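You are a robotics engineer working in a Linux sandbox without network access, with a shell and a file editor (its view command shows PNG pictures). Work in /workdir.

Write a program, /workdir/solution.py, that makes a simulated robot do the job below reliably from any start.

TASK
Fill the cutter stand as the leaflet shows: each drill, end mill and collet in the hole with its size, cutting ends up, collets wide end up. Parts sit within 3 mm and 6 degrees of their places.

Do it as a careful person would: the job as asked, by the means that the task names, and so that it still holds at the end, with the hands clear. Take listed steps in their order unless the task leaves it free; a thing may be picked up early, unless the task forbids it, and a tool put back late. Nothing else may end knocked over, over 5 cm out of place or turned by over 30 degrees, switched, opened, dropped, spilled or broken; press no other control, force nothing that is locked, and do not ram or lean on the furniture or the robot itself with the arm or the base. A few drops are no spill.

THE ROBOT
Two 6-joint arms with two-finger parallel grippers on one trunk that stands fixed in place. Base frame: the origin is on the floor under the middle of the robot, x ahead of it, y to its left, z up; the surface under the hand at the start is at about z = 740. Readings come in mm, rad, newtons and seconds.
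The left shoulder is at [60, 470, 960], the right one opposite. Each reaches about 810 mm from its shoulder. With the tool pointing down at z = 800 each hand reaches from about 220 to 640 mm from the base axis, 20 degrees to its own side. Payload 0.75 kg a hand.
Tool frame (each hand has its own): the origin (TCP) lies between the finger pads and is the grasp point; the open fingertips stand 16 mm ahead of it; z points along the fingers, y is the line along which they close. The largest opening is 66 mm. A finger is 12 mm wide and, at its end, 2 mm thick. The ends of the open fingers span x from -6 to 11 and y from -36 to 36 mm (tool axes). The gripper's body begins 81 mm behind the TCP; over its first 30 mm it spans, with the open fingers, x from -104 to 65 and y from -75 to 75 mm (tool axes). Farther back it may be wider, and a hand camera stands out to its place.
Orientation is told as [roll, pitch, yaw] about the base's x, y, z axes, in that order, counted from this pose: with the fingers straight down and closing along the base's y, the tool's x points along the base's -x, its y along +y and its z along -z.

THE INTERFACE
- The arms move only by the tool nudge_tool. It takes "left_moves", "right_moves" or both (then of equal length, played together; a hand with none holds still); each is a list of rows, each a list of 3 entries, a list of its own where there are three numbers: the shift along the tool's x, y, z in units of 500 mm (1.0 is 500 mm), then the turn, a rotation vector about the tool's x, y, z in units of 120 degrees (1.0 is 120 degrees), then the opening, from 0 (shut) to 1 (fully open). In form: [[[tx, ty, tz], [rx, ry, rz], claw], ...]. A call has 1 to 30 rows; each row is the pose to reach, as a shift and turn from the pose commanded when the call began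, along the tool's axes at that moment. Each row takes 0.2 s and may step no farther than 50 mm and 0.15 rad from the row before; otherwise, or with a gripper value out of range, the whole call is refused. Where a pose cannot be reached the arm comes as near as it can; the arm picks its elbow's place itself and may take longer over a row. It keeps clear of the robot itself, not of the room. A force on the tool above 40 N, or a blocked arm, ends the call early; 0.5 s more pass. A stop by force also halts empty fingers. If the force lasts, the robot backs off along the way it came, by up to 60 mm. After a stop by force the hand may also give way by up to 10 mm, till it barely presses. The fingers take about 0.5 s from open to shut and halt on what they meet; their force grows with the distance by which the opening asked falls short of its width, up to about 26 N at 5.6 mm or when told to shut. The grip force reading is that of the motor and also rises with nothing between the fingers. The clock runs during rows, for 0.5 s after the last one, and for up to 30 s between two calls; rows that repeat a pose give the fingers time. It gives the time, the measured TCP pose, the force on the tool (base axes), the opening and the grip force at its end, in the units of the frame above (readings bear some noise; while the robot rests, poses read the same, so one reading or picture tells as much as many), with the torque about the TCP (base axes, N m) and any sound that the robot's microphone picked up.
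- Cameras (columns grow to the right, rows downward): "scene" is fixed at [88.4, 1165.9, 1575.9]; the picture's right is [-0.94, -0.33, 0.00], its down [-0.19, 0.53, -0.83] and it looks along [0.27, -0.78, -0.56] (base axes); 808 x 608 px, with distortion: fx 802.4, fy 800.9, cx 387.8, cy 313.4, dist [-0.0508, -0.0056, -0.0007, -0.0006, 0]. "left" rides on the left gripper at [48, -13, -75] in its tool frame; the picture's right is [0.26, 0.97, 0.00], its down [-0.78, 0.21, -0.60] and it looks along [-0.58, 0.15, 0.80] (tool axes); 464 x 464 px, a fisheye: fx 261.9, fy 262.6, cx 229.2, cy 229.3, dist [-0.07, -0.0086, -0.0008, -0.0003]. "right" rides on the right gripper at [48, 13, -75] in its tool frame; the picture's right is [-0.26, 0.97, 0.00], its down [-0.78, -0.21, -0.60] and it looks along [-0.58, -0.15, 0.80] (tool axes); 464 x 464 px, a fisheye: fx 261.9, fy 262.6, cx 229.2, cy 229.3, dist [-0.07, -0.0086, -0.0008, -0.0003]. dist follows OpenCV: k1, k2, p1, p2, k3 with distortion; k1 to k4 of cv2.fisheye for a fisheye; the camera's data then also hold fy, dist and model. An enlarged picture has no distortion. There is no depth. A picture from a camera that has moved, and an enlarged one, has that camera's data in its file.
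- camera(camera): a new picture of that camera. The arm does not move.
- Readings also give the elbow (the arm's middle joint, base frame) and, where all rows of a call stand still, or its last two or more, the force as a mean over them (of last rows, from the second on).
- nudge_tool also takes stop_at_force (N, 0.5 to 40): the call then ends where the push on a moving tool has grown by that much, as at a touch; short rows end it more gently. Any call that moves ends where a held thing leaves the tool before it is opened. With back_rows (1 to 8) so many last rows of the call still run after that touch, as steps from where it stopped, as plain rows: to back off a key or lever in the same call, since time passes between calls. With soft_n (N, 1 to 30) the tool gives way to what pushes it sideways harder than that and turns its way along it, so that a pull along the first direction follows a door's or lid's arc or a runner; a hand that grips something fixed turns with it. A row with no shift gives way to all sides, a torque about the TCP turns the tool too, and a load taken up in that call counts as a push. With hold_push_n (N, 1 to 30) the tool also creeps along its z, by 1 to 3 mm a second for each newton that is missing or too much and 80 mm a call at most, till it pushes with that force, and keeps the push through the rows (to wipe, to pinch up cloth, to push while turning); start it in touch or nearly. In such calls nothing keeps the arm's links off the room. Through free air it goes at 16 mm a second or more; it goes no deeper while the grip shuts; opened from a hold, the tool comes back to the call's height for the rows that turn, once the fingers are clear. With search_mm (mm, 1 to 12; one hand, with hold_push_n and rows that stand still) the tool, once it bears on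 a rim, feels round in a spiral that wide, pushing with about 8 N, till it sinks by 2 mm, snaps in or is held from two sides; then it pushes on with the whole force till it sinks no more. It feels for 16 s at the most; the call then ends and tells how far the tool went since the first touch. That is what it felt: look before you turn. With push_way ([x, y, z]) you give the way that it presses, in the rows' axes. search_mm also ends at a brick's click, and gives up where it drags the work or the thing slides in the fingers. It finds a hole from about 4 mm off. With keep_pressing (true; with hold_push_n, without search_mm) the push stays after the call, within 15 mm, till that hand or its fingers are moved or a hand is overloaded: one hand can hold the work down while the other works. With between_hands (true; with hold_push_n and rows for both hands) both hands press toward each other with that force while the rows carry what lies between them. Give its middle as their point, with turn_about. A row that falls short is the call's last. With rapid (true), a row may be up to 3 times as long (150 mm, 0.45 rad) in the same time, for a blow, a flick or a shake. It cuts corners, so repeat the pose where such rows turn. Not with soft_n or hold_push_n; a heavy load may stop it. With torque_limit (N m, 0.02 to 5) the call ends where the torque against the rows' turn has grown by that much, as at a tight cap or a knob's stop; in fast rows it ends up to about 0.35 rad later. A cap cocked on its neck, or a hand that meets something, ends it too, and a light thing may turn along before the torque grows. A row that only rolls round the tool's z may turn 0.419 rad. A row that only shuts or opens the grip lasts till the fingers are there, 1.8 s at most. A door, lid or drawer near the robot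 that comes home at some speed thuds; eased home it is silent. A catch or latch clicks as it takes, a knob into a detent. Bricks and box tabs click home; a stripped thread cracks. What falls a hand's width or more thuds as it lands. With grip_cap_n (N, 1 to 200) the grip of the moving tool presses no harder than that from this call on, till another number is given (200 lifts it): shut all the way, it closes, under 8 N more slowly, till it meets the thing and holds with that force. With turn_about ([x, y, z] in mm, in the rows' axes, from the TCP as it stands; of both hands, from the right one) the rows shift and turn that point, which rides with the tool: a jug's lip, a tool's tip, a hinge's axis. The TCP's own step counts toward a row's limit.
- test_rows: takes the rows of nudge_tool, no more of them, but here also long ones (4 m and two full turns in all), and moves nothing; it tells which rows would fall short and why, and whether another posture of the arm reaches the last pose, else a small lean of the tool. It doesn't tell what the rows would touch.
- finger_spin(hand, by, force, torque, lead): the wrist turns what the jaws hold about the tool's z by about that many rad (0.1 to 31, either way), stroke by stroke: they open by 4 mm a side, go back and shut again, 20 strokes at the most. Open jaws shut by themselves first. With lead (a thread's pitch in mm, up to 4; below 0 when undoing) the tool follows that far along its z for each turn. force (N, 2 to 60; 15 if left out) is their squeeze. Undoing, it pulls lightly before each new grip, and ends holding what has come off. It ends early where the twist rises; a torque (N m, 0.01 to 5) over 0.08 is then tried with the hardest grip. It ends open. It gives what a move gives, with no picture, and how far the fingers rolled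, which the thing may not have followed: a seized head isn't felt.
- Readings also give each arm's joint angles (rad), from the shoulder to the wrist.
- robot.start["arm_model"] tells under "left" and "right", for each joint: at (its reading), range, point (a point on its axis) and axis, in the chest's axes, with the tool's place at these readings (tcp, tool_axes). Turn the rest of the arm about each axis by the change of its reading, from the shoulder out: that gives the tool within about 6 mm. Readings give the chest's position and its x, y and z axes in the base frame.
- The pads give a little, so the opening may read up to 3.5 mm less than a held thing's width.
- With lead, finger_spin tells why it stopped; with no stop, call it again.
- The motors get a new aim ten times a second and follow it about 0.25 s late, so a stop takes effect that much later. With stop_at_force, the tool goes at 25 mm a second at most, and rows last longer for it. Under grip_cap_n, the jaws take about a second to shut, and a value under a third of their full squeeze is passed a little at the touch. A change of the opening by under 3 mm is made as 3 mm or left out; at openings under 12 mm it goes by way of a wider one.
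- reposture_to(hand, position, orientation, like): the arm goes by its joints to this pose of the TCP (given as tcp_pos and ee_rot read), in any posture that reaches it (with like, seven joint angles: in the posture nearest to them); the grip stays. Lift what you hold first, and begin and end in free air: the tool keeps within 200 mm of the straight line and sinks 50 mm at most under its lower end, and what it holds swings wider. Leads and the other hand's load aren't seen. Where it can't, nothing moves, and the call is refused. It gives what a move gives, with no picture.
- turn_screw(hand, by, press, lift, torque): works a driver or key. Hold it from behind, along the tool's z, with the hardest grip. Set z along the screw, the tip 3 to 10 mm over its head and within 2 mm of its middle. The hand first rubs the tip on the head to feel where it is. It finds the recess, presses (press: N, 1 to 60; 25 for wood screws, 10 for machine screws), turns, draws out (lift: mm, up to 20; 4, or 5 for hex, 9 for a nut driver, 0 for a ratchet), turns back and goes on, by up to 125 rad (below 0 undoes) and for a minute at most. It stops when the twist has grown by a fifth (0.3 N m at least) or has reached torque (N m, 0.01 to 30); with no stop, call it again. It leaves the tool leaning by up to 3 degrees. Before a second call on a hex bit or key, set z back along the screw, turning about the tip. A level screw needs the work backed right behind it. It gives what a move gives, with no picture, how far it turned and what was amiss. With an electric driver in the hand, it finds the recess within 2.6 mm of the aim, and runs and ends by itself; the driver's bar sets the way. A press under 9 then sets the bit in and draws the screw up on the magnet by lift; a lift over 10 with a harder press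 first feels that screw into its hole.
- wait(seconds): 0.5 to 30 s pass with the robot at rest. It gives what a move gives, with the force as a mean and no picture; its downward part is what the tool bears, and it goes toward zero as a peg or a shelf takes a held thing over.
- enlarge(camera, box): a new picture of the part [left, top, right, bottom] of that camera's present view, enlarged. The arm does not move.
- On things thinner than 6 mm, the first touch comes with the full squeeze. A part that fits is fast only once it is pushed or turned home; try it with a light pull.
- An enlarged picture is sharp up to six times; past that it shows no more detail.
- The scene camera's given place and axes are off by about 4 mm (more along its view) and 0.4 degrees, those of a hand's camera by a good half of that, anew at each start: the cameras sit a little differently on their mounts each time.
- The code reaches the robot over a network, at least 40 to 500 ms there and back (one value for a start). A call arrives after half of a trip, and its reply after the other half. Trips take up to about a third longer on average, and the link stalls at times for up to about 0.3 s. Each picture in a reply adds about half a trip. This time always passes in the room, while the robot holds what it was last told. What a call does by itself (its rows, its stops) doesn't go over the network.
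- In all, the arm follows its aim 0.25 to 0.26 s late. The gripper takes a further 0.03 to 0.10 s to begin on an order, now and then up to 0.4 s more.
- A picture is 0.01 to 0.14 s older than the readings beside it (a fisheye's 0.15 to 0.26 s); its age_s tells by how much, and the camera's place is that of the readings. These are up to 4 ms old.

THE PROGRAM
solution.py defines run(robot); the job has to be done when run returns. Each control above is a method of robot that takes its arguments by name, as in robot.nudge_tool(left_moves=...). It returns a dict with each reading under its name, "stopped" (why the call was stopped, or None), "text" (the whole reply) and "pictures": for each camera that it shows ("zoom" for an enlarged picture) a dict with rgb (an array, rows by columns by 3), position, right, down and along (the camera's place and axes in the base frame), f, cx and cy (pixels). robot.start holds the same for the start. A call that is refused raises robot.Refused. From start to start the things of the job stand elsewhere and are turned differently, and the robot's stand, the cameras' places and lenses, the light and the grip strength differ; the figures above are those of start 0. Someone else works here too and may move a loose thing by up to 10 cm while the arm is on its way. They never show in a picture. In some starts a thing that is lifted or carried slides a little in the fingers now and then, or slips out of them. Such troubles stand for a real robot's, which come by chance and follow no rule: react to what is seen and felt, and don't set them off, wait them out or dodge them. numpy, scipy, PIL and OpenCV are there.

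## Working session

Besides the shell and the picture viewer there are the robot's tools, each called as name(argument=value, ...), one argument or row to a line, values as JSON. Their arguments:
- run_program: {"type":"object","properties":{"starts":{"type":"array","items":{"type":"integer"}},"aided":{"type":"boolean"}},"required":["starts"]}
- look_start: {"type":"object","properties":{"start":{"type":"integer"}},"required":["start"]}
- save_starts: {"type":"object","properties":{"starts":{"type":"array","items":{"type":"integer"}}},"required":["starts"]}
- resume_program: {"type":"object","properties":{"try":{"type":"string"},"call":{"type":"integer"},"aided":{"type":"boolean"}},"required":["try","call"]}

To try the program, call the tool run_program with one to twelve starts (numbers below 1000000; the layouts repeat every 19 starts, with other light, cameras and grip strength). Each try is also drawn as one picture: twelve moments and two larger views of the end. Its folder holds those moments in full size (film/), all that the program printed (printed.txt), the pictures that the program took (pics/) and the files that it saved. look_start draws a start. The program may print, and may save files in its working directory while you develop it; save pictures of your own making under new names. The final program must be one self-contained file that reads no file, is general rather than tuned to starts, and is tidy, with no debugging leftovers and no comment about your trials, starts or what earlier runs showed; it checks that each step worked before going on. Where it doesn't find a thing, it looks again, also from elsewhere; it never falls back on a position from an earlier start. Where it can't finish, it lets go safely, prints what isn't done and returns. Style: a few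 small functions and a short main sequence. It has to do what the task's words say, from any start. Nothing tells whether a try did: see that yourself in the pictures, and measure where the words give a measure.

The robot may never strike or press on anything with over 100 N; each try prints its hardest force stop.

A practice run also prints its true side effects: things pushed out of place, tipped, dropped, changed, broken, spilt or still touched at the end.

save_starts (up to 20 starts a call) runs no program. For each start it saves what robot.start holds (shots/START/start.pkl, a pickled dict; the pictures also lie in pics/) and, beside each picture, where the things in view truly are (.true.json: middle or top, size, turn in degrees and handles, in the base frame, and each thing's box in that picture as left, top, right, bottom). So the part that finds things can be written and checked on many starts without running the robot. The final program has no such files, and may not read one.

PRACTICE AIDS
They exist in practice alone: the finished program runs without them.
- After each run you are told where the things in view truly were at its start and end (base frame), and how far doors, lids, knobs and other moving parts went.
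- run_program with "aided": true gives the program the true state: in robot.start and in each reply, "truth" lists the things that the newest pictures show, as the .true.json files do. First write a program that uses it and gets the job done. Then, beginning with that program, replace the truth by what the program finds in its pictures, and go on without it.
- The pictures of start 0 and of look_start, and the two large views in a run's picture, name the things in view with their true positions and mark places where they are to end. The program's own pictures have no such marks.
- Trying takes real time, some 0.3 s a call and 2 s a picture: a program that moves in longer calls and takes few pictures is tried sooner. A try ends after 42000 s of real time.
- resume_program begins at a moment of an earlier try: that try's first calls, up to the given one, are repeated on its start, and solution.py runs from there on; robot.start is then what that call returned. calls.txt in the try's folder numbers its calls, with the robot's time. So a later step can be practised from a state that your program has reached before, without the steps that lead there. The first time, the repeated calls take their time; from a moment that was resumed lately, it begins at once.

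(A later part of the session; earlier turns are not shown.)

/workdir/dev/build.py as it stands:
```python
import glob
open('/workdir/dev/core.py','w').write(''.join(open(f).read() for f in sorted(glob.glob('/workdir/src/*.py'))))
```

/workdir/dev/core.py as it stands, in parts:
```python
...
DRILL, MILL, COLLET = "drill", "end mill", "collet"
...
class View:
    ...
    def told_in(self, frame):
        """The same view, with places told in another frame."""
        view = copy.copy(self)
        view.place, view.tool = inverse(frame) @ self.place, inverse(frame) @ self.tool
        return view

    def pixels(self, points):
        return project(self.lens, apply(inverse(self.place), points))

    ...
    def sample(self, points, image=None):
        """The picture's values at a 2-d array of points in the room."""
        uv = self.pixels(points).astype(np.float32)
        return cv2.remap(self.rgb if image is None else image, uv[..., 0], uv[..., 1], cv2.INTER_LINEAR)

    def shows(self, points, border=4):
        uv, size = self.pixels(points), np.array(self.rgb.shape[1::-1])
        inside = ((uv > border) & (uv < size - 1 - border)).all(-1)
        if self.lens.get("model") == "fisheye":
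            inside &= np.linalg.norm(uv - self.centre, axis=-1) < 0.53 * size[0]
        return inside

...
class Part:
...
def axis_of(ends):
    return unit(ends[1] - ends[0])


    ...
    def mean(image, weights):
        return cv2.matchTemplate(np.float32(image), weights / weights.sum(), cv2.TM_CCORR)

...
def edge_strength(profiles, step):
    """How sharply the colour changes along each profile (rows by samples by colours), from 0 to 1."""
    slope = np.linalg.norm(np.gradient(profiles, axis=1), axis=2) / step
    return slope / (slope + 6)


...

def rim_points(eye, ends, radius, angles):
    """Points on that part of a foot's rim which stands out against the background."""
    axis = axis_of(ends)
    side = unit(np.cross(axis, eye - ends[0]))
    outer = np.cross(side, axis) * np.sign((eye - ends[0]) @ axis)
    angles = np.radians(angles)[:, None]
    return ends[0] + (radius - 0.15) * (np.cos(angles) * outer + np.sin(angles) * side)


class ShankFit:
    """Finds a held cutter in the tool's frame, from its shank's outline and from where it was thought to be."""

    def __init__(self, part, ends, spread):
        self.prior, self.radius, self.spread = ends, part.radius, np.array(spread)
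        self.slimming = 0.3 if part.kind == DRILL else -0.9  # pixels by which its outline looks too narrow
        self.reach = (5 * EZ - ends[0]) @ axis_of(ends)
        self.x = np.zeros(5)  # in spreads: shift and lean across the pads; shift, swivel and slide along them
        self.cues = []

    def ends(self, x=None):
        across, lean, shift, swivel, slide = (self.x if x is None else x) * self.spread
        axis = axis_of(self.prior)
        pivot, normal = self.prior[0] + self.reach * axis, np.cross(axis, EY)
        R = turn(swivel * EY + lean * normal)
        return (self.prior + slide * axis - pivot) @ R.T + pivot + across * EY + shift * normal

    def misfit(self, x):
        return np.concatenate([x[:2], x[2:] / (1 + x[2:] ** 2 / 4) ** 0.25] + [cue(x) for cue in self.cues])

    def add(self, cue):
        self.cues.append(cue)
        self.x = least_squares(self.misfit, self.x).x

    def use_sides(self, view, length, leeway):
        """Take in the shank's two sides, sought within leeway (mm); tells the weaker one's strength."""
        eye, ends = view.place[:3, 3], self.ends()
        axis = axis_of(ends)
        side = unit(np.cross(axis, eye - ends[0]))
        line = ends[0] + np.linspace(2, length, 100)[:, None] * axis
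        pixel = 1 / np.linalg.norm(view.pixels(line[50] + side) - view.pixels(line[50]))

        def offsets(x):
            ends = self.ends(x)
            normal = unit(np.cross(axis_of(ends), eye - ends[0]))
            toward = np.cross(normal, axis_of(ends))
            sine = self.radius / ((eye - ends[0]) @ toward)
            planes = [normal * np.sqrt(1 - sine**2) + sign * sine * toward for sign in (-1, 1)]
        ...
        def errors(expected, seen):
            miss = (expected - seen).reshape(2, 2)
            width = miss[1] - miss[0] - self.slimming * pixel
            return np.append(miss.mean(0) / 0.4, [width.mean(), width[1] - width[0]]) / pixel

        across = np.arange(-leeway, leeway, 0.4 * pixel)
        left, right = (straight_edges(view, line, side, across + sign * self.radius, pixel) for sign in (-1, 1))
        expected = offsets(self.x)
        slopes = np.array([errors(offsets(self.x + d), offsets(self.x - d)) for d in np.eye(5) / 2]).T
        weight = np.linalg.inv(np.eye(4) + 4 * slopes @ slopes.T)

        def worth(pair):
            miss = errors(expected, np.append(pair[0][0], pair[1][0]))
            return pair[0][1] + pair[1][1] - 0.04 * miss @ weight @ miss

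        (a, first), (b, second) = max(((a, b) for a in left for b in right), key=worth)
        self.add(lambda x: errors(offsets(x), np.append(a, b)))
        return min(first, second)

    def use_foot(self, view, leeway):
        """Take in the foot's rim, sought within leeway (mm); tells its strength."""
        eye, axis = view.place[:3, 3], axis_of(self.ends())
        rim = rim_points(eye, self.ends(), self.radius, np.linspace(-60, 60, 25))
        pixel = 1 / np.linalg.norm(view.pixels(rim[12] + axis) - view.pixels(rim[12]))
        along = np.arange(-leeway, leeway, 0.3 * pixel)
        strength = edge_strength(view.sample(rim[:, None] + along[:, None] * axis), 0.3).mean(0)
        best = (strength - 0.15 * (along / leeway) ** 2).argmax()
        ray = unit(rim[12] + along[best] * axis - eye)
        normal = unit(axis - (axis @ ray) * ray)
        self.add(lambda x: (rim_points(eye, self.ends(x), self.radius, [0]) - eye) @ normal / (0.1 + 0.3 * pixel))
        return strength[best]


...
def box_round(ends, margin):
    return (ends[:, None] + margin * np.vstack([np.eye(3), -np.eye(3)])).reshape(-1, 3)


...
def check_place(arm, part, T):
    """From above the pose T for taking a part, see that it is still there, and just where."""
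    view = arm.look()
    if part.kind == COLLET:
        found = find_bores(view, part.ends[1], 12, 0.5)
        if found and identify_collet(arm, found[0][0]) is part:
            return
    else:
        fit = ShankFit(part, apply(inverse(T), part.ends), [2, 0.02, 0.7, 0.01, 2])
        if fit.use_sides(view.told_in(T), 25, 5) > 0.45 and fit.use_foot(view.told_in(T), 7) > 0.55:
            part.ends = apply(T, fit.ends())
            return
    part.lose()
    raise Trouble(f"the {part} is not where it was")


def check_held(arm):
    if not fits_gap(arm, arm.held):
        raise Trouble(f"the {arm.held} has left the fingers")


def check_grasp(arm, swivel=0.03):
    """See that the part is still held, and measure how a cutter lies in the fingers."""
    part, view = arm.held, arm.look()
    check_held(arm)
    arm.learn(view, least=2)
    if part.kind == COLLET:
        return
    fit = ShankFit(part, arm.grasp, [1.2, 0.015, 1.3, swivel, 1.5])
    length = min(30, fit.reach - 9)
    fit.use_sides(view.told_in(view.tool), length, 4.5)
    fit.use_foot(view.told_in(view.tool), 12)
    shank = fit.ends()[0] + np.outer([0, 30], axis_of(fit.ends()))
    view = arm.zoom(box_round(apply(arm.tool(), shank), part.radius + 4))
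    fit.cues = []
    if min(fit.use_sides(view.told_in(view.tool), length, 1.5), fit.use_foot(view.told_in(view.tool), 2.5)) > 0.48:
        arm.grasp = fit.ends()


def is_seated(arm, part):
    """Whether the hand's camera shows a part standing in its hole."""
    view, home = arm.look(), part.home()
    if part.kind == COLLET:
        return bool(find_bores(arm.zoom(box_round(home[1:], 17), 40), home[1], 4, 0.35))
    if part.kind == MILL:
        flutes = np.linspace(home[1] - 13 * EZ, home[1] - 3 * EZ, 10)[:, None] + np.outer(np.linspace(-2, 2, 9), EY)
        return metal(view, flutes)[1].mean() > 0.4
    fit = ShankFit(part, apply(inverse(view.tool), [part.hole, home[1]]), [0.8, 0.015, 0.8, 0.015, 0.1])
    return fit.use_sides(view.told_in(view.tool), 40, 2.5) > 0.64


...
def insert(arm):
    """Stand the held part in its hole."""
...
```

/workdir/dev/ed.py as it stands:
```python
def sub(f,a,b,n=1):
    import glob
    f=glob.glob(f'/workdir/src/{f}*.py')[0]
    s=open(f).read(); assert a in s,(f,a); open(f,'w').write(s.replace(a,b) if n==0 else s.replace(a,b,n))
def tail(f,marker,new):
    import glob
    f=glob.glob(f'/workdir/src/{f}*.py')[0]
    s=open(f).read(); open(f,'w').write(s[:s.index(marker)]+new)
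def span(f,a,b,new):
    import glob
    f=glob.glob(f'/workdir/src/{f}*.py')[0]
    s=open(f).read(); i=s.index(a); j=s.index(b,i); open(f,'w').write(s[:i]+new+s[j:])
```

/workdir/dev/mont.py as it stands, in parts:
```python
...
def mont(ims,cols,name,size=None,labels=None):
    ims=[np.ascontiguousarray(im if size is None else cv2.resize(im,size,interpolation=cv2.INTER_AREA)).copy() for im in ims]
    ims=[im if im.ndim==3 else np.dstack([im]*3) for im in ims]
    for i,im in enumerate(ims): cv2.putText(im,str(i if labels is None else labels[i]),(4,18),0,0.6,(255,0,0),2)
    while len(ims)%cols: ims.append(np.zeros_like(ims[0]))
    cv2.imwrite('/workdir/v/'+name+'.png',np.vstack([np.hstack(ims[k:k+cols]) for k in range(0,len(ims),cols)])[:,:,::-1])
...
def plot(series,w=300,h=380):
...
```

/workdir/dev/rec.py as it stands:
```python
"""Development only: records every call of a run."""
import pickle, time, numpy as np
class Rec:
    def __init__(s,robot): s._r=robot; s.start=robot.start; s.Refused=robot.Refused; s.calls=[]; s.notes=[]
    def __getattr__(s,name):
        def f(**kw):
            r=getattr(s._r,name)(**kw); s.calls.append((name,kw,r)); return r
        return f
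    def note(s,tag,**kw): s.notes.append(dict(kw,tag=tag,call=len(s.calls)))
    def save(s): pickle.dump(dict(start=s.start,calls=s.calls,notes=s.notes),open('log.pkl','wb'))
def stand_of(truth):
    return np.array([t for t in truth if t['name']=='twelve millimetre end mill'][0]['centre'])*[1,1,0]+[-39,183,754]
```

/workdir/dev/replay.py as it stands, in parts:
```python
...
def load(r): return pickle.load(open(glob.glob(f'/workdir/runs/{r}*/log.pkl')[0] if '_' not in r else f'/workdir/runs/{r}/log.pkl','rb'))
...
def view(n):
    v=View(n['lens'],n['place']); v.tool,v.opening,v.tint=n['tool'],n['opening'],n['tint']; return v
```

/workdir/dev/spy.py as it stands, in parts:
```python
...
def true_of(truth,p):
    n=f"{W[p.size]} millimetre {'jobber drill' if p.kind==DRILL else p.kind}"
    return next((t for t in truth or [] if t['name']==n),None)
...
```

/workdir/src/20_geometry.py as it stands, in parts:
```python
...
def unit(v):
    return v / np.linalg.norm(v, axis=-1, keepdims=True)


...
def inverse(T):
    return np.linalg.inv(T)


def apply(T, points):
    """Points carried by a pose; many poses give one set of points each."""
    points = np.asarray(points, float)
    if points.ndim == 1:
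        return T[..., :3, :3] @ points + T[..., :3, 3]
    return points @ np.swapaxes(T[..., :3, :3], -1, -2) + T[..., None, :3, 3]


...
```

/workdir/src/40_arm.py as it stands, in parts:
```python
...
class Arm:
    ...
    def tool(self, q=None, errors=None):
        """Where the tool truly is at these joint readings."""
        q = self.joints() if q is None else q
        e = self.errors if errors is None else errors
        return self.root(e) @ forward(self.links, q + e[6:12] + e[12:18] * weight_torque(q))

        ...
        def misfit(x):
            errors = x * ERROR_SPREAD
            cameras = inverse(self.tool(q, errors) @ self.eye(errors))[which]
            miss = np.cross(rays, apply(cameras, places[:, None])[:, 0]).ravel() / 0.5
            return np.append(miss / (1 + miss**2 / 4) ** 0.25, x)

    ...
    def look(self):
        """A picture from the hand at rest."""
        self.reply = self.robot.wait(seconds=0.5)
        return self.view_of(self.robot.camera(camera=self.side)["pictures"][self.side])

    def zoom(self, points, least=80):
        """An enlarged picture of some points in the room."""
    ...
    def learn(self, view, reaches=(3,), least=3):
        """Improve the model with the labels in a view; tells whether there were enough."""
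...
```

```bash
cd /workdir/dev; grep -n -A12 "take . 6 mm end mill" ../runs/015_start{4,0}/out.txt | cut -c24-190; cat > t39.py <<'E'
from replay import *
from spy import true_of
L=load('015_start4'); p=Part(MILL,6)
for i in range(660,690):
    n,kw,r=L['calls'][i]; t=true_of(r.get('truth'),p)
    if n=='nudge_tool':
        s='left' if 'left_moves' in kw else 'right'
        print(i+1,s[0],len(kw[s+'_moves']),t and (t['centre'],t['tilt']),r['left_finger_gap'],r['right_finger_gap'],r['left_tcp_pos'],r['right_tcp_pos'])
E
python3 t39.py
```

```text
txt:185:[656] take r 6 mm end mill [  10.6 -222.9   16.    67.6 -223.6   16. ]
txt-186-[662]   pre [0.73, 0.75] err [-0.5  0.4  0.1] dtilt 0
txt-187-[665]   gap r 4.9
txt-188-[666]   hand over
txt-189-[670]   held r [0.74, 0.88, 0.69, 0.81] foot moved [0.6 0.2 0.4] gap 4.9 err [0.3 0.2 0.7] dtilt 1
txt-190-[676]   gap l 4.9
txt-191-[685]   held l [0.81, 0.81, 0.4, 0.28] foot moved [0. 0. 0.] gap 4.5 err [-7.  -0.8  2.7] dtilt 22
txt-192-[687]   enter True [ 1.   2.8 -4.9]
txt-193-[692]   seated 6 mm end mill True [] err [5.4 1.  4. ] dtilt 70
txt-194-[692] take r 6 mm collet [ -92.5 -384.4    0.   -92.5 -384.4   34. ]
txt-195-[700]   collet 6 mm collet [ -94.  -384.4] [(np.float64(5.7), 0.94)] err [ 0.4 -0.6  0. ] dtilt 0
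txt-196-[700]   pre [] err [ 0.4 -0.6  0. ] dtilt 0
txt-197-[703]   gap r 24.6

txt:149:[564] take r 6 mm end mill [  10.2 -222.3   16.    67.2 -223.    16. ]
txt-150-[570]   pre [0.59, 0.88] err [-0.9 -1.3 -0.4] dtilt -0
txt-151-[573]   gap r 5.0
txt-152-[574]   hand over
txt-153-[579]   held r [0.8, 0.93, 0.8, 0.92] foot moved [ 0.4 -0.7  0.5] gap 5.0 err [ 0.3 -0.3  0.3] dtilt -1
txt-154-[587] PRINT Trouble: the fingers shut to 15.1 mm on the 6 mm end mill
txt-155-[589]   hand over
txt-156-[593]   held r [0.79, 0.83, 0.77, 0.77] foot moved [-0.1  0.2  0.7] gap 5.0 err [ 1.4 -0.7  1.4] dtilt 1
txt-157-[601]   gap l 5.0
txt-158-[611]   held l [0.58, 0.82, 0.41, 0.56] foot moved [0. 0. 0.] gap 5.0 err [ 0.1 -1.4 -0.8] dtilt 0
txt-159-[614]   enter False 
txt-160-[617]   held l [0.7, 0.8, 0.66, 0.6] foot moved [ 3.4  0.3 -2. ] gap 5.0 err [-0.3 -0.2  0.3] dtilt 3
txt-161-[620]   enter False 
663 r 11 ([448.0, -143.0, 770.0], 90) 18.9 18.9 [329.3, 468.8, 1049.9] [449.4, -142.4, 789.2]
664 r 8 ([448.0, -143.0, 770.0], 90) 18.9 18.9 [329.2, 468.7, 1049.9] [449.8, -140.4, 781.5]
665 r 4 ([448.0, -143.0, 770.0], 90) 18.9 4.9 [329.2, 468.7, 1049.9] [450.4, -141.3, 781.5]
666 r 12 ([444.0, -145.0, 802.0], 91) 18.9 4.9 [329.1, 468.7, 1049.9] [446.6, -142.8, 812.9]
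667 r 24 ([293.0, -1.0, 880.0], 60) 18.9 4.9 [329.1, 468.7, 1049.8] [286.9, 0.9, 893.1]
671 l 4 ([292.0, -1.0, 880.0], 61) 18.9 4.9 [329.1, 468.7, 1049.8] [286.1, 0.2, 892.8]
672 l 30 ([292.0, -1.0, 881.0], 61) 18.9 4.9 [311.3, 68.2, 919.7] [286.1, 0.4, 893.4]
673 l 6 ([292.0, -1.0, 881.0], 61) 18.9 4.9 [310.2, 68.8, 909.1] [286.1, 0.4, 893.6]
674 l 11 ([292.0, -1.0, 881.0], 61) 18.9 4.9 [314.9, 43.3, 904.3] [286.1, 0.5, 893.9]
675 l 10 ([293.0, -2.0, 881.0], 61) 18.7 4.9 [320.1, 26.0, 900.9] [287.2, -0.6, 894.1]
676 l 4 ([293.0, -2.0, 881.0], 60) 4.9 4.9 [320.1, 26.2, 900.9] [287.1, -0.6, 894.2]
677 r 4 ([293.0, -2.0, 882.0], 60) 4.9 16.9 [319.9, 26.0, 901.3] [287.3, 0.7, 894.9]
678 r 15 ([293.0, -3.0, 882.0], 60) 4.8 16.9 [319.7, 25.8, 901.4] [269.0, -22.2, 940.9]
679 r 26 ([292.0, -3.0, 882.0], 60) 4.8 16.9 [319.6, 25.8, 901.8] [329.8, -469.2, 1050.8]
680 r 7 ([292.0, -3.0, 882.0], 60) 4.8 16.9 [319.4, 25.7, 901.8] [330.0, -470.3, 1049.9]
681 l 30 ([233.0, 155.0, 819.0], 72) 4.5 16.9 [252.3, 155.7, 836.0] [330.3, -470.3, 1050.1]
682 l 28 ([410.0, 186.0, 831.0], 23) 4.5 16.9 [415.0, 200.9, 852.5] [330.3, -470.3, 1050.2]
686 l 8 ([410.0, 185.0, 830.0], 23) 4.5 16.9 [414.8, 200.3, 851.4] [330.3, -470.2, 1050.3]
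687 l 13 ([410.0, 187.0, 817.0], 26) 4.5 16.9 [415.6, 202.2, 838.1] [330.3, -470.2, 1050.4]
688 l 9 ([415.0, 186.0, 815.0], 35) 4.9 16.9 [422.8, 201.6, 834.1] [330.2, -470.2, 1050.4]
689 l 4 ([422.0, 186.0, 802.0], 70) 16.9 16.9 [419.9, 199.8, 831.2] [330.3, -470.2, 1050.5]
690 l 11 ([422.0, 186.0, 802.0], 70) 16.9 16.9 [393.4, 200.2, 855.5] [330.3, -470.2, 1050.5]
```

```bash
cd /workdir/dev; cat > held.py <<'E'
from replay import *
from spy import true_of
def pairs(runs):
    out=[]
    for r in runs:
        L=load(r); N=[n for n in L['notes'] if n['tag']=='view' and n['ctx'] and n['ctx'][0]=='check_grasp' and n['held'][0]!=COLLET]
        for a,b in zip(N,N[1:]):
            if b['call']==a['call']+1:
                t=next((x for x in (true_of(L['calls'][k][2].get('truth'),Part(*a['held'])) for k in (a['call']-1,b['call']-1)) if x),None)
                out.append((r,a,b,t))
    return out
def draw(n,ends,radius,col=(255,0,255),im=None):
    v=view(n); v=v.told_in(v.tool); im=n['lens']['rgb'].copy() if im is None else im
    eye=v.place[:3,3]; ax=axis_of(ends); side=unit(np.cross(ax,eye-ends[0]))
    P=np.vstack([ends[0]+np.arange(0,30,3)[:,None]*ax+s*radius*side for s in(-1,1)]+[rim_points(eye,ends,radius,np.linspace(-60,60,5))])
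    for p in v.pixels(P): cv2.circle(im,tuple(int(round(x)) for x in p),2,col,-1)
    return im
if __name__=='__main__':
    P=pairs(['015_start0','015_start4','015_start7','015_start14']); pickle.dump(P,open('/tmp/pairs.pkl','wb')); print(len(P))
E
python3 held.py; cat > t40.py <<'E'
from held import *
P=pickle.load(open('/tmp/pairs.pkl','rb')); R=[]
for r,a,b,t in P:
    part=Part(*a['held']); fit=ShankFit(part,a['grasp'],[1.2,0.015,1.3,0.03,1.5]); length=min(30,fit.reach-9)
    v=view(a); v=v.told_in(v.tool); s=[fit.use_sides(v,length,4.5),fit.use_foot(v,12)]; e1=fit.ends()
    v=view(b); v=v.told_in(v.tool); fit.cues=[]; s+=[fit.use_sides(v,length,1.5),fit.use_foot(v,2.5)]
    R.append((min(s[2:]),s,r,a,b,e1,fit.ends(),part))
R.sort(key=lambda x:x[0]); ims=[];lab=[]
for m,s,r,a,b,e1,e2,part in R[:8]:
    print(r,a['call'],part,np.array(s),e1[0]-a['grasp'][0],e2[0]-a['grasp'][0]); ims.append(draw(b,e2,part.radius,(0,255,0),draw(b,e1,part.radius))); lab.append(r[-2:]+' %d'%a['call'])
mont(ims,4,'a',(400,400),lab)
E
python3 t40.py
```

```text
153
015_start14 378 16 mm end mill [0.5 0.3 0.3 0.2] [-9.8  0.7 14.3] [-5.7  0.6  9.5]
015_start4 684 6 mm end mill [0.8 0.8 0.4 0.3] [7.4 2.1 1.4] [ 1.3  2.2 -1.6]
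015_start0 610 6 mm end mill [0.6 0.8 0.4 0.6] [ 3.3 -2.4  4.3] [ 0.5 -1.2  2.1]
015_start4 611 10 mm end mill [0.8 0.7 0.7 0.5] [ 3.4  0.  -0.8] [ 0.4  0.3 -1.3]
015_start0 556 8 mm end mill [0.7 0.8 0.7 0.5] [ 3.7 -0.6  0.7] [ 0.5 -0.1 -0.6]
015_start0 372 16 mm end mill [0.8 0.8 0.8 0.5] [-0.  -0.5 -3.8] [-0.5 -0.2 -5.6]
015_start7 572 6 mm end mill [0.7 0.8 0.5 0.6] [8.1 0.7 3.2] [ 0.6  1.1 -1.3]
015_start0 502 10 mm end mill [0.7 0.8 0.5 0.6] [ 5.7 -1.   0.7] [-0.6 -0.5 -1.3]
```

View /workdir/v/a.png

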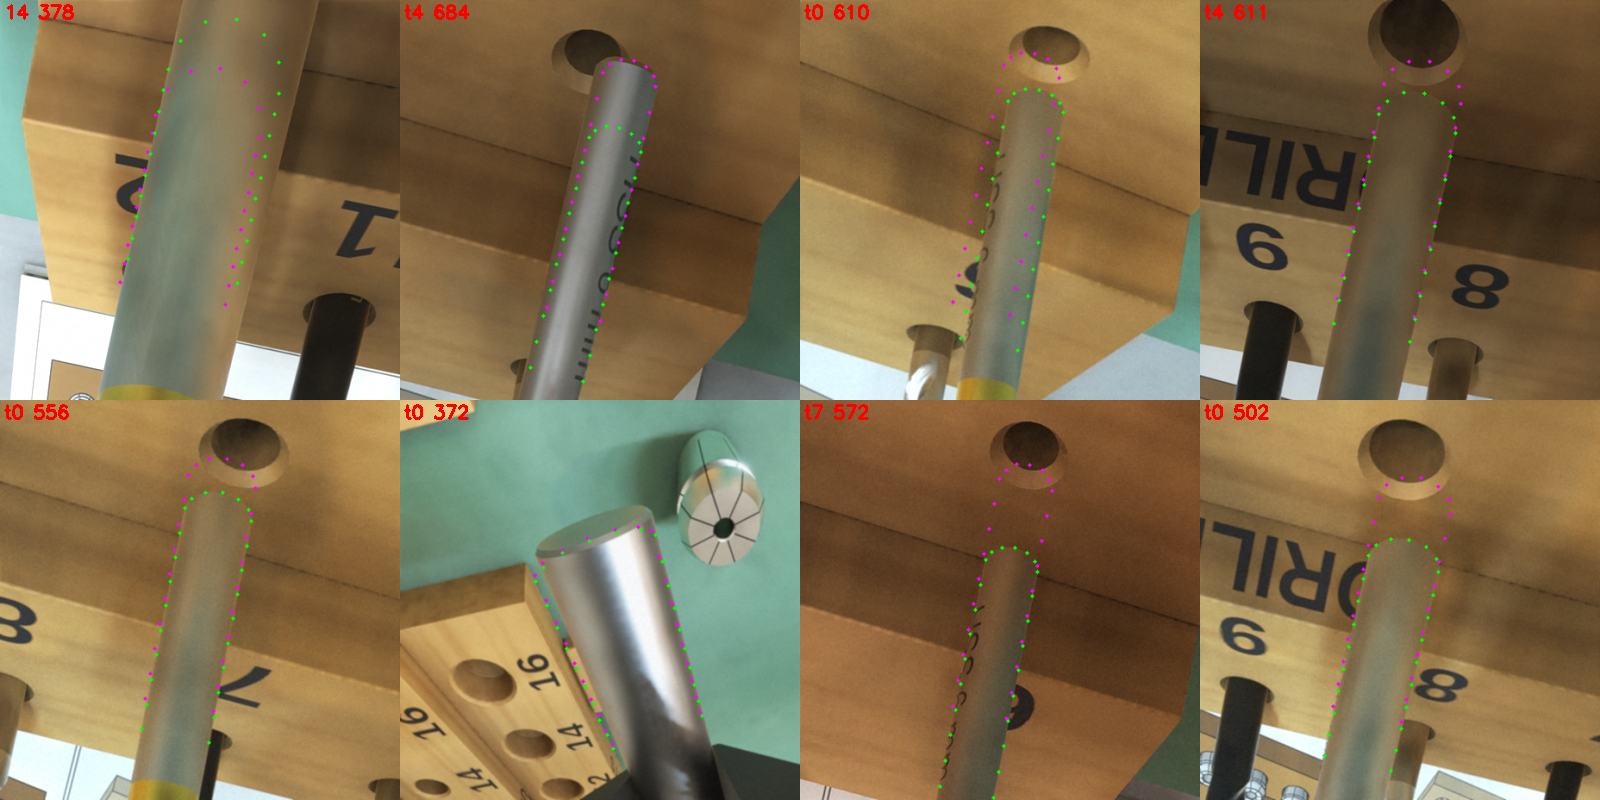

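```bash
cd /workdir/dev; cat > t41.py <<'E'
from held import *
P=pickle.load(open('/tmp/pairs.pkl','rb'))
print(P[0][2]['lens']['rgb'].shape,[round(p[2]['lens']['f']) for p in P[::12]])
want=[('14',378),('t4',684),('t0',610),('t4',611),('t0',556),('t0',372),('t7',572),('t0',502),('t4',176),('t4',398)]
ims=[];lab=[]
for r,a,b,t in P:
    if (r[-2:],a['call']) in want:
        part=Part(*a['held']); v=view(b); v=v.told_in(v.tool)
        fit=ShankFit(part,a['grasp'],[1.2,0.015,1.3,0.1,1.5]); length=min(30,fit.reach-9)
        s=fit.use_sides(v,length,3); e=fit.ends(); eye=v.place[:3,3]; ax=axis_of(e); side=unit(np.cross(ax,eye-e[0])); near=np.cross(side,ax)
        ang=np.radians(np.linspace(-60,60,25))[:,None]; rim=e[0]+(part.radius-.15)*(np.cos(ang)*near+np.sin(ang)*side)
        along=np.arange(-14,14,0.05); S=v.sample(rim[:,None]+along[:,None]*ax); out=[]
        for sg in (1,3):
            G=cv2.GaussianBlur(S,(0,0),sigmaX=sg,sigmaY=1.5); d=np.linalg.norm(np.gradient(G,axis=1),axis=2)/0.05
            out.append((along,np.minimum(np.median(d,0),60)))
        ims.append(plot(out,300,250)); lab.append(r[-2:]+' %d'%a['call'])
mont(ims,5,'a',None,lab)
E
python3 t41.py
```

```text
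(464, 464, 3) [857, 913, 570, 1156, 725, 672, 744, 896, 604, 625, 722, 624, 766]
```

View /workdir/v/a.png

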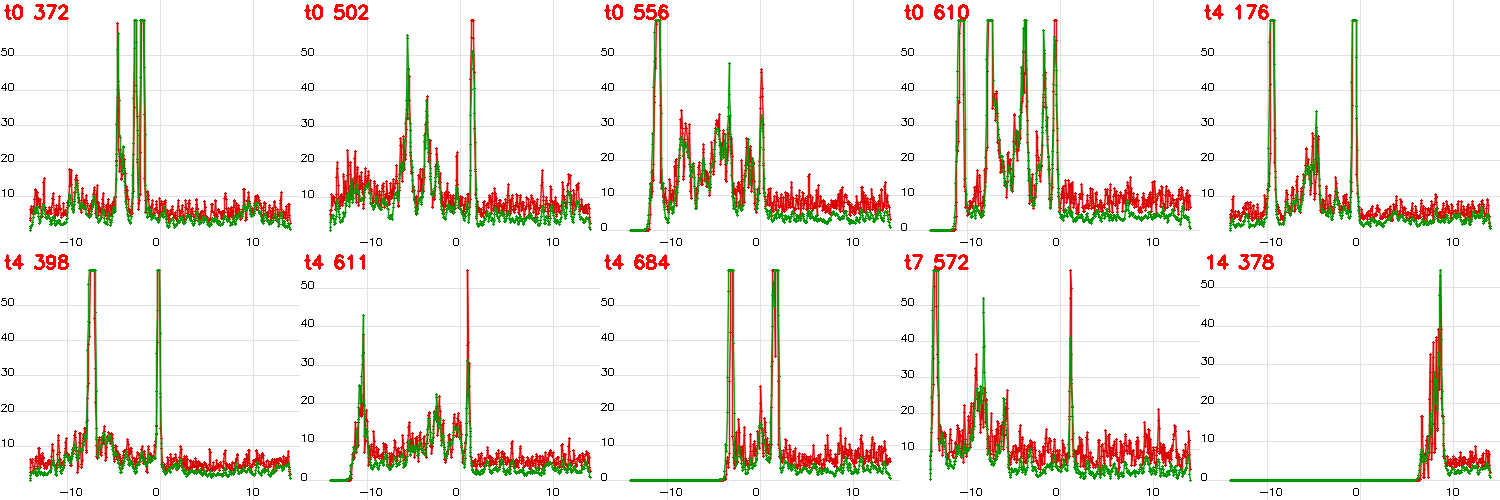

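```bash
cd /workdir/dev; cat > t41.py <<'E'
from held import *
P=pickle.load(open('/tmp/pairs.pkl','rb')); R=[]
for r,a,b,t in P:
    if (r[-2:],a['call']) in [('14',378),('t4',684)]: continue
    part=Part(*a['held']); v=view(b); v=v.told_in(v.tool)
    fit=ShankFit(part,a['grasp'],[1.2,0.015,1.3,0.03,1.5]); length=min(30,fit.reach-9)
    s=fit.use_sides(v,length,3); e=fit.ends(); eye=v.place[:3,3]; ax=axis_of(e); side=unit(np.cross(ax,eye-e[0])); near=np.cross(side,ax)
    ang=np.radians(np.linspace(-65,65,27))[:,None]; rim=e[0]+(part.radius-.15)*(np.cos(ang)*near+np.sin(ang)*side)
    px=1/np.linalg.norm(v.pixels(rim[13]+ax)-v.pixels(rim[13]))
    along=np.arange(18,-6,-0.5*px); S=v.sample(rim[:,None]+along[:,None]*ax)
    G=cv2.GaussianBlur(S,(0,0),sigmaX=2.5,sigmaY=1.5); d=np.linalg.norm(np.gradient(G,axis=1),axis=2)/0.5; row=[]
    for qq in (25,35,50):
        p=np.percentile(d,qq,axis=0); fl=np.median(p[along>4]); row+=[fl,p[along>4].max(),p[np.abs(along)<3].max()]
    R.append((r[-2:],a['call'],str(part),row))
A=np.array([x[3] for x in R])
for k in range(3):
    f,i,p=A[:,3*k:3*k+3].T; print('floor',np.percentile(f,[0,50,100]),'inside',np.sort(i)[-6:],'peak',np.sort(p)[:6],'rel in',np.sort(i/f)[-6:],'rel pk',np.sort(p/f)[:6])
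for k in np.argsort(-A[:,4])[:5]: print(R[k][:3],A[k])
for k in np.argsort(A[:,5])[:5]: print(R[k][:3],A[k])
E
python3 t41.py
```

```text
floor [0.1 0.2 0.4] inside [1.1 1.1 1.1 1.2 1.2 1.3] peak [1.6 1.7 2.6 2.9 2.9 2.9] rel in [3.5 3.6 4.1 4.3 4.5 5. ] rel pk [ 5.1  7.9  9.1 10.1 10.4 10.5]
floor [0.2 0.3 0.5] inside [1.3 1.3 1.4 1.5 1.7 2.2] peak [2.3 2.7 3.1 3.1 3.6 3.7] rel in [3.6 3.7 3.8 4.  5.3 5.5] rel pk [ 6.   8.9  9.3  9.6  9.9 10.6]
floor [0.2 0.4 0.8] inside [1.7 1.7 2.1 2.1 2.1 3.1] peak [3.5 3.6 3.7 4.3 4.3 4.7] rel in [3.5 3.5 3.6 4.4 4.6 4.6] rel pk [ 8.2  8.5  9.1 10.  10.9 12.5]
('14', 518, '8 mm end mill') [ 0.3  1.1 13.5  0.4  2.2 15.6  0.7  3.1 18.8]
('t4', 632, '8 mm end mill') [ 0.2  1.2  6.6  0.3  1.7  8.4  0.5  2.1 10.3]
('t0', 345, '10 mm drill') [ 0.4  1.3 14.1  0.5  1.5 15.8  0.6  1.7 25.4]
('t7', 555, '6 mm end mill') [ 0.4  0.9 10.4  0.5  1.4 13.4  0.8  2.1 18.4]
('t0', 351, '10 mm drill') [0.4 1.1 9.5 0.5 1.3 9.7 0.7 1.5 9.9]
('t7', 458, '12 mm end mill') [0.3 1.  1.6 0.4 1.1 2.3 0.5 1.3 4.3]
('t4', 611, '10 mm end mill') [0.2 0.5 1.7 0.2 0.5 2.7 0.3 0.6 3.7]
('t4', 648, '8 mm end mill') [0.2 0.4 2.9 0.2 0.4 3.1 0.3 0.4 3.6]
('t0', 556, '8 mm end mill') [0.3 0.5 3.  0.3 0.6 3.1 0.4 0.7 3.5]
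('t7', 572, '6 mm end mill') [0.3 0.7 2.6 0.4 0.7 3.6 0.5 1.2 4.3]
```

```bash
cd /workdir; cat > /tmp/p.py <<'E'
import sys; sys.path.insert(0,'dev')
from ed import *
span('45','def rim_points','class ShankFit','''def rim_points(eye, ends, radius, angles):
    """Points on a foot's rim; the angles (degrees) count from its side toward the eye."""
    axis = axis_of(ends)
    side = unit(np.cross(axis, eye - ends[0]))
    angles = np.radians(angles)[:, None]
    return ends[0] + (radius - 0.15) * (np.cos(angles) * np.cross(side, axis) + np.sin(angles) * side)


''')
sub('45','''        self.cues = []
''','''        self.cues = {}
''')
span('45','    def misfit(self, x):','    def use_sides','''    def misfit(self, x):
        return np.concatenate([x[:2], x[2:] / (1 + x[2:] ** 2 / 4) ** 0.25] + [cue(x) for cue in self.cues.values()])

    def add(self, name, cue):
        self.cues[name] = cue
        fits = [least_squares(self.misfit, self.x + [0, 0, 0, swivel, 0], method="lm") for swivel in (0, -6, 6)]
        self.x = min(fits, key=lambda fit: fit.cost).x

''')
sub('45','def use_sides(self, view, length, leeway):','def use_sides(self, view, stretch, leeway):')
sub('45','''"""Take in the shank's two sides, sought within leeway (mm); tells the weaker one's strength."""''','''"""Take in the two sides along a stretch of the shank, sought within leeway (mm); tells the weaker one's strength."""''')
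sub('45','np.linspace(2, length, 100)','np.linspace(*stretch, 100)')
sub('45','''.T
        weight = np.linalg.inv(np.eye(4) + 4 * slopes @ slopes.T)''','''.T * [2, 2, 2, 7, 2]
        weight = inverse(np.eye(4) + slopes @ slopes.T)''')
sub('45','self.add(lambda x: errors(','self.add("sides", lambda x: errors(')
tail('45','    def use_foot','''    def scan(self, view, angle, start, stop):
        """The foot's rim about an angle, moved along the shank pixel by half pixel: its points and the edges there."""
        axis = axis_of(self.ends())
        rim = rim_points(view.place[:3, 3], self.ends(), self.radius, angle + np.linspace(-62, 62, 25))
        pixel = 1 / np.linalg.norm(view.pixels(rim[12] + axis) - view.pixels(rim[12]))
        points = rim[:, None] + np.arange(start, stop, -0.5 * pixel)[:, None] * axis
        return points[12], view.sample(points), pixel

    def add_foot(self, view, angle, point, pixel):
        eye, axis = view.place[:3, 3], axis_of(self.ends())
        ray = unit(point - eye)
        normal = unit(axis - (axis @ ray) * ray) / (0.1 + 0.3 * pixel)
        self.add("foot", lambda x: (rim_points(eye, self.ends(x), self.radius, [angle]) - eye) @ normal)

    def use_outer_rim(self, view, leeway):
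        """Take in where the foot stands out against the mat, sought within leeway (mm); tells how sharply."""
        ends = self.ends()
        angle = 0 if (view.place[:3, 3] - ends[0]) @ axis_of(ends) > 0 else 180
        points, colours, pixel = self.scan(view, angle, leeway, -leeway)
        strength = edge_strength(colours, 0.5).mean(0)
        best = (strength - 0.15 * np.linspace(-1, 1, len(points)) ** 2).argmax()
        self.add_foot(view, angle, points[best], pixel)
        return strength[best]

    def use_first_rim(self, view, inside):
        """Take in the first edge met along the plain shank, from `inside` the foot on; tells whether there is one."""
        points, colours, pixel = self.scan(view, 0, inside, -14)
        colours = cv2.GaussianBlur(colours, (0, 0), sigmaX=2.5, sigmaY=1.5)
        slope = np.median(np.linalg.norm(np.gradient(colours, axis=1), axis=2), 0)
        edges = np.flatnonzero(view.shows(points) & (slope > 6.2 * max(np.percentile(slope[:len(slope) // 2], 40), 0.12)))
        if len(edges):
            self.add_foot(view, 0, points[edges[0] + slope[edges[0]:edges[0] + 8].argmax()], pixel)
        return len(edges) > 0
''')
span('58','def check_grasp','def is_seated','''def measure_shank(view, part, grasp):
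    """A held cutter's ends in the tool's frame, from a close picture of its shank; None if it is not made out."""
    view, fit = view.told_in(view.tool), ShankFit(part, grasp, [1.2, 0.015, 1.3, 0.035, 1.5])
    length = min(30, fit.reach - 9)
    fit.use_sides(view, (length / 3, length), 4.5)
    for leeway in (2.5, 1.2):
        if not fit.use_first_rim(view, 0.65 * length):
            return None
        strength = fit.use_sides(view, (2, length), leeway)
    return fit.ends() if strength > 0.35 else None


def check_grasp(arm):
    """See that the part is still held, and measure how a cutter lies in the fingers."""
    arm.learn(arm.look(), least=2)
    check_held(arm)
    if arm.held.kind != COLLET:
        shank = apply(arm.tool(), arm.grasp[0] + np.outer([-8, 30], axis_of(arm.grasp)))
        ends = measure_shank(arm.zoom(box_round(shank, arm.held.radius + 4)), arm.held, arm.grasp)
        arm.grasp = arm.grasp if ends is None else ends


''')
sub('58','fit.use_sides(view.told_in(T), 25, 5) > 0.45 and fit.use_foot(view.told_in(T), 7)','fit.use_sides(view.told_in(T), (2, 25), 5) > 0.45 and fit.use_outer_rim(view.told_in(T), 7)')
sub('58','view.tool), 40, 2.5)','view.tool), (2, 40), 2.5)')
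E
python3 /tmp/p.py; python3 dev/build.py; cd dev; cat > t42.py <<'E'
from held import *
import time
P=pickle.load(open('/tmp/pairs.pkl','rb')); rng=np.random.default_rng(0); R=[]; t0=time.time(); ims=[];lab=[]
S=[]; us=ShankFit.use_sides
def g(self,*a): S.append(us(self,*a)); return S[-1]
ShankFit.use_sides=g
for k,(r,a,b,t) in enumerate(P):
    part=Part(*a['held']); v=view(b); e=measure_shank(v,part,a['grasp']); st=S[-1]
    if e is None: print('none',r,a['call'],part,st); continue
    err=np.array(t['centre'])-a['S']-apply(v.tool,e).mean(0) if t else np.full(3,np.nan)
    dt=t['tilt']-np.degrees(np.arccos(axis_of(apply(v.tool,e))[2])) if t else np.nan
    row=[st,*(e[0]-a['grasp'][0]),*err,dt]
    if np.abs(e[0]-a['grasp'][0]).max()>3.5 or st<.5: print(r[-2:],a['call'],part,np.array(row))
    f=ShankFit(part,e,np.ones(5)); sw=rng.choice([-.35,-.2,-.1,.1,.2,.35,0,0]); sl=rng.choice([-7,-4,4,7]) if sw==0 else rng.normal()
    e2=measure_shank(v,part,f.ends(np.array([0,0,0,sw,sl])))
    d=np.full(3,np.nan) if e2 is None else e2[0]-e[0]
    R.append(row+[sw,sl,*d,part.kind==MILL])
    if not np.abs(d).max()<3: print('   perturbed',r[-2:],a['call'],part,sw,round(sl),d)
A=np.array(R); print(time.time()-t0)
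for m in (0,1):
    B=A[A[:,-1]==m]; print('mean',np.nanmean(B[:,1:8],0),'sd',np.nanstd(B[:,1:8],0),'strength',np.sort(B[:,0])[:8]); print(' pert median',np.nanmedian(np.abs(B[:,10:13]),0))
E
python3 t42.py
```

```text
t0 372 16 mm end mill [ 0.8  2.4 -0.2 -6.1  0.2  1.8 -1.6 -2.9]
   perturbed t0 428 14 mm end mill 0.35 0 [nan nan nan]
   perturbed t0 544 8 mm end mill 0.2 2 [ 0.4 -0.6 -3.2]
t4 253 8 mm drill [ 0.8  0.1 -0.3 -8.9  0.5 -0.1 -2.5 -6.6]
   perturbed t4 259 8 mm drill 0.0 7 [-0.3 -0.3 -3.5]
t4 265 8 mm drill [ 0.8  1.2 -0.3 -9.7  1.2 -0.8 -2.2 -2.2]
   perturbed t4 299 8 mm drill 0.1 0 [-0.1 -0.4 -3.1]
t4 632 8 mm end mill [ 0.6 -8.5 -0.   1.9 -1.1 -9.2 -2.9  0.5]
   perturbed t4 632 8 mm end mill -0.35 0 [ 8.7 -0.2 -0.1]
none 015_start4 684 6 mm end mill 0.6822398688919978
   perturbed t7 480 10 mm end mill -0.35 1 [-2.  -1.1  5.6]
none 015_start14 378 16 mm end mill 0.6353540471714842
   perturbed 14 421 14 mm end mill 0.35 0 [nan nan nan]
45.82279014587402
mean [ 0.   0.1 -0.4  0.3 -0.4  0.2  0.4] sd [0.5 0.5 1.6 0.7 0.4 0.6 1.4] strength [0.8 0.8 0.8 0.8 0.8 0.8 0.8 0.8]
 pert median [0.  0.1 0.9]
mean [ 0.1  0.2 -0.4 -0.  -0.3 -0.1 -0. ] sd [1.5 0.8 1.4 0.6 1.3 0.6 0.9] strength [0.6 0.6 0.6 0.6 0.6 0.7 0.7 0.7]
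 pert median [0.1 0.1 0.5]
```

```bash
cd /workdir; cat > /tmp/p.py <<'E'
import sys; sys.path.insert(0,'dev')
from ed import *
sub('45','''        edges = np.flatnonzero(view.shows(points) & (slope > 6.2 * max(np.percentile(slope[:len(slope) // 2], 40), 0.12)))
''','''        grain = max(np.median(slope[:len(slope) // 2]), 0.12)
        needed = np.minimum(5 + 0.6 * np.abs(np.linspace(inside, -14, len(slope))), 10)
        edges = np.flatnonzero(view.shows(points) & (slope > needed * grain))
''')
E
python3 /tmp/p.py; python3 dev/build.py; cd dev; cat > t43.py <<'E'
from held import *
P=pickle.load(open('/tmp/pairs.pkl','rb')); ims=[];lab=[]
want=[('t0',372),('t4',253),('t4',265),('t4',632),('t4',684),('t0',428),('14',421),('t7',480)]
F=[]; add=ShankFit.add
def g(self,n,c):
    add(self,n,c); F.append(self.ends()); print('   ',n,self.x*self.spread*[1,57,1,57,1],'cost %.1f'%(self.misfit(self.x)**2).sum(),self.misfit(self.x)[5:])
ShankFit.add=g
for r,a,b,t in P:
    if (r[-2:],a['call']) in want[:5]:
        part=Part(*a['held']); print(r,a['call'],part); F.clear(); e=measure_shank(view(b),part,a['grasp'])
        ims.append(draw(b,F[-1],part.radius,(0,255,0),draw(b,a['grasp'],part.radius))); lab.append(r[-2:]+' %d'%a['call'])
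mont(ims,5,'a',(380,380),lab)
E
python3 t43.py
```

```text
015_start0 372 16 mm end mill
    sides [-0.4 -0.3  1.2  6.5 -0. ] cost 7.0 [ 0.1 -0.1 -0.3  0.5]
    foot [-0.4 -0.2  1.4  6.1 -4.3] cost 11.7 [ 0.  -0.1 -0.4  0.8  0.1]
    sides [-0.3 -0.2  2.5  3.5 -3.6] cost 9.2 [ 0.  -0.  -0.5  0.3  0.1]
    foot [-0.3 -0.2  2.5  3.5 -3.5] cost 9.1 [ 0.  -0.  -0.5  0.3  0.1]
    sides [-0.3 -0.2  2.6  3.5 -3.5] cost 9.2 [ 0.  -0.  -0.5  0.3  0.1]
015_start4 253 8 mm drill
    sides [-0.6 -0.7  0.1  7.7 -0. ] cost 9.9 [ 0.2 -0.2 -0.1  1.4]
    foot [-0.6 -0.8 -0.   7.3  2.4] cost 11.9 [ 0.2 -0.2 -0.4  1.5 -0.1]
    sides [0.  0.2 0.6 5.1 2. ] cost 7.3 [-0.   0.  -0.8  0.9 -0.1]
    foot [0.  0.2 0.6 5.1 2. ] cost 7.3 [-0.   0.  -0.8  0.9 -0.1]
    sides [-0.1  0.2  0.4  8.4  2.8] cost 11.7 [-0.   0.  -0.7  1.  -0.1]
015_start4 265 8 mm drill
    sides [ 0.1  0.3  0.4  8.5 -0. ] cost 11.8 [-0.1  0.1 -0.3  2. ]
    foot [0.1 0.3 0.3 8.1 1.4] cost 12.7 [-0.1  0.1 -0.5  2.  -0.1]
    sides [-0.1  0.2  0.2  9.4  1.6] cost 11.6 [-0.   0.  -0.5  1.3 -0.1]
    foot [-0.1  0.2  0.2  9.4  1.6] cost 11.6 [-0.   0.  -0.5  1.3 -0.1]
    sides [0.2 0.5 1.  8.8 1.8] cost 11.7 [-0.1  0.1 -1.1  0.6 -0.1]
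015_start4 632 8 mm end mill
    sides [-0.1 -0.1 -0.6  0.1  0. ] cost 0.5 [ 0.  -0.   0.3  0.5]
    foot [-0.1 -0.1 -0.6  0.  -0.5] cost 0.7 [ 0.  -0.   0.2  0.5  0. ]
    sides [-0.1 -0.1 -0.6 -0.3 -0.5] cost 0.4 [ 0.  -0.   0.2  0.2  0. ]
    foot [-0.1 -0.1 -0.6 -0.3 -0.5] cost 0.4 [ 0.  -0.   0.2  0.2  0. ]
    sides [-0.1 -0.1 -0.5 -0.6 -0.4] cost 0.4 [ 0.  -0.   0.2  0.   0. ]
015_start4 684 6 mm end mill
    sides [  1.7  -3.4 -15.9  -0.5  -0. ] cost 45.8 [ 0.5 -0.4  1.8  0.1]
```

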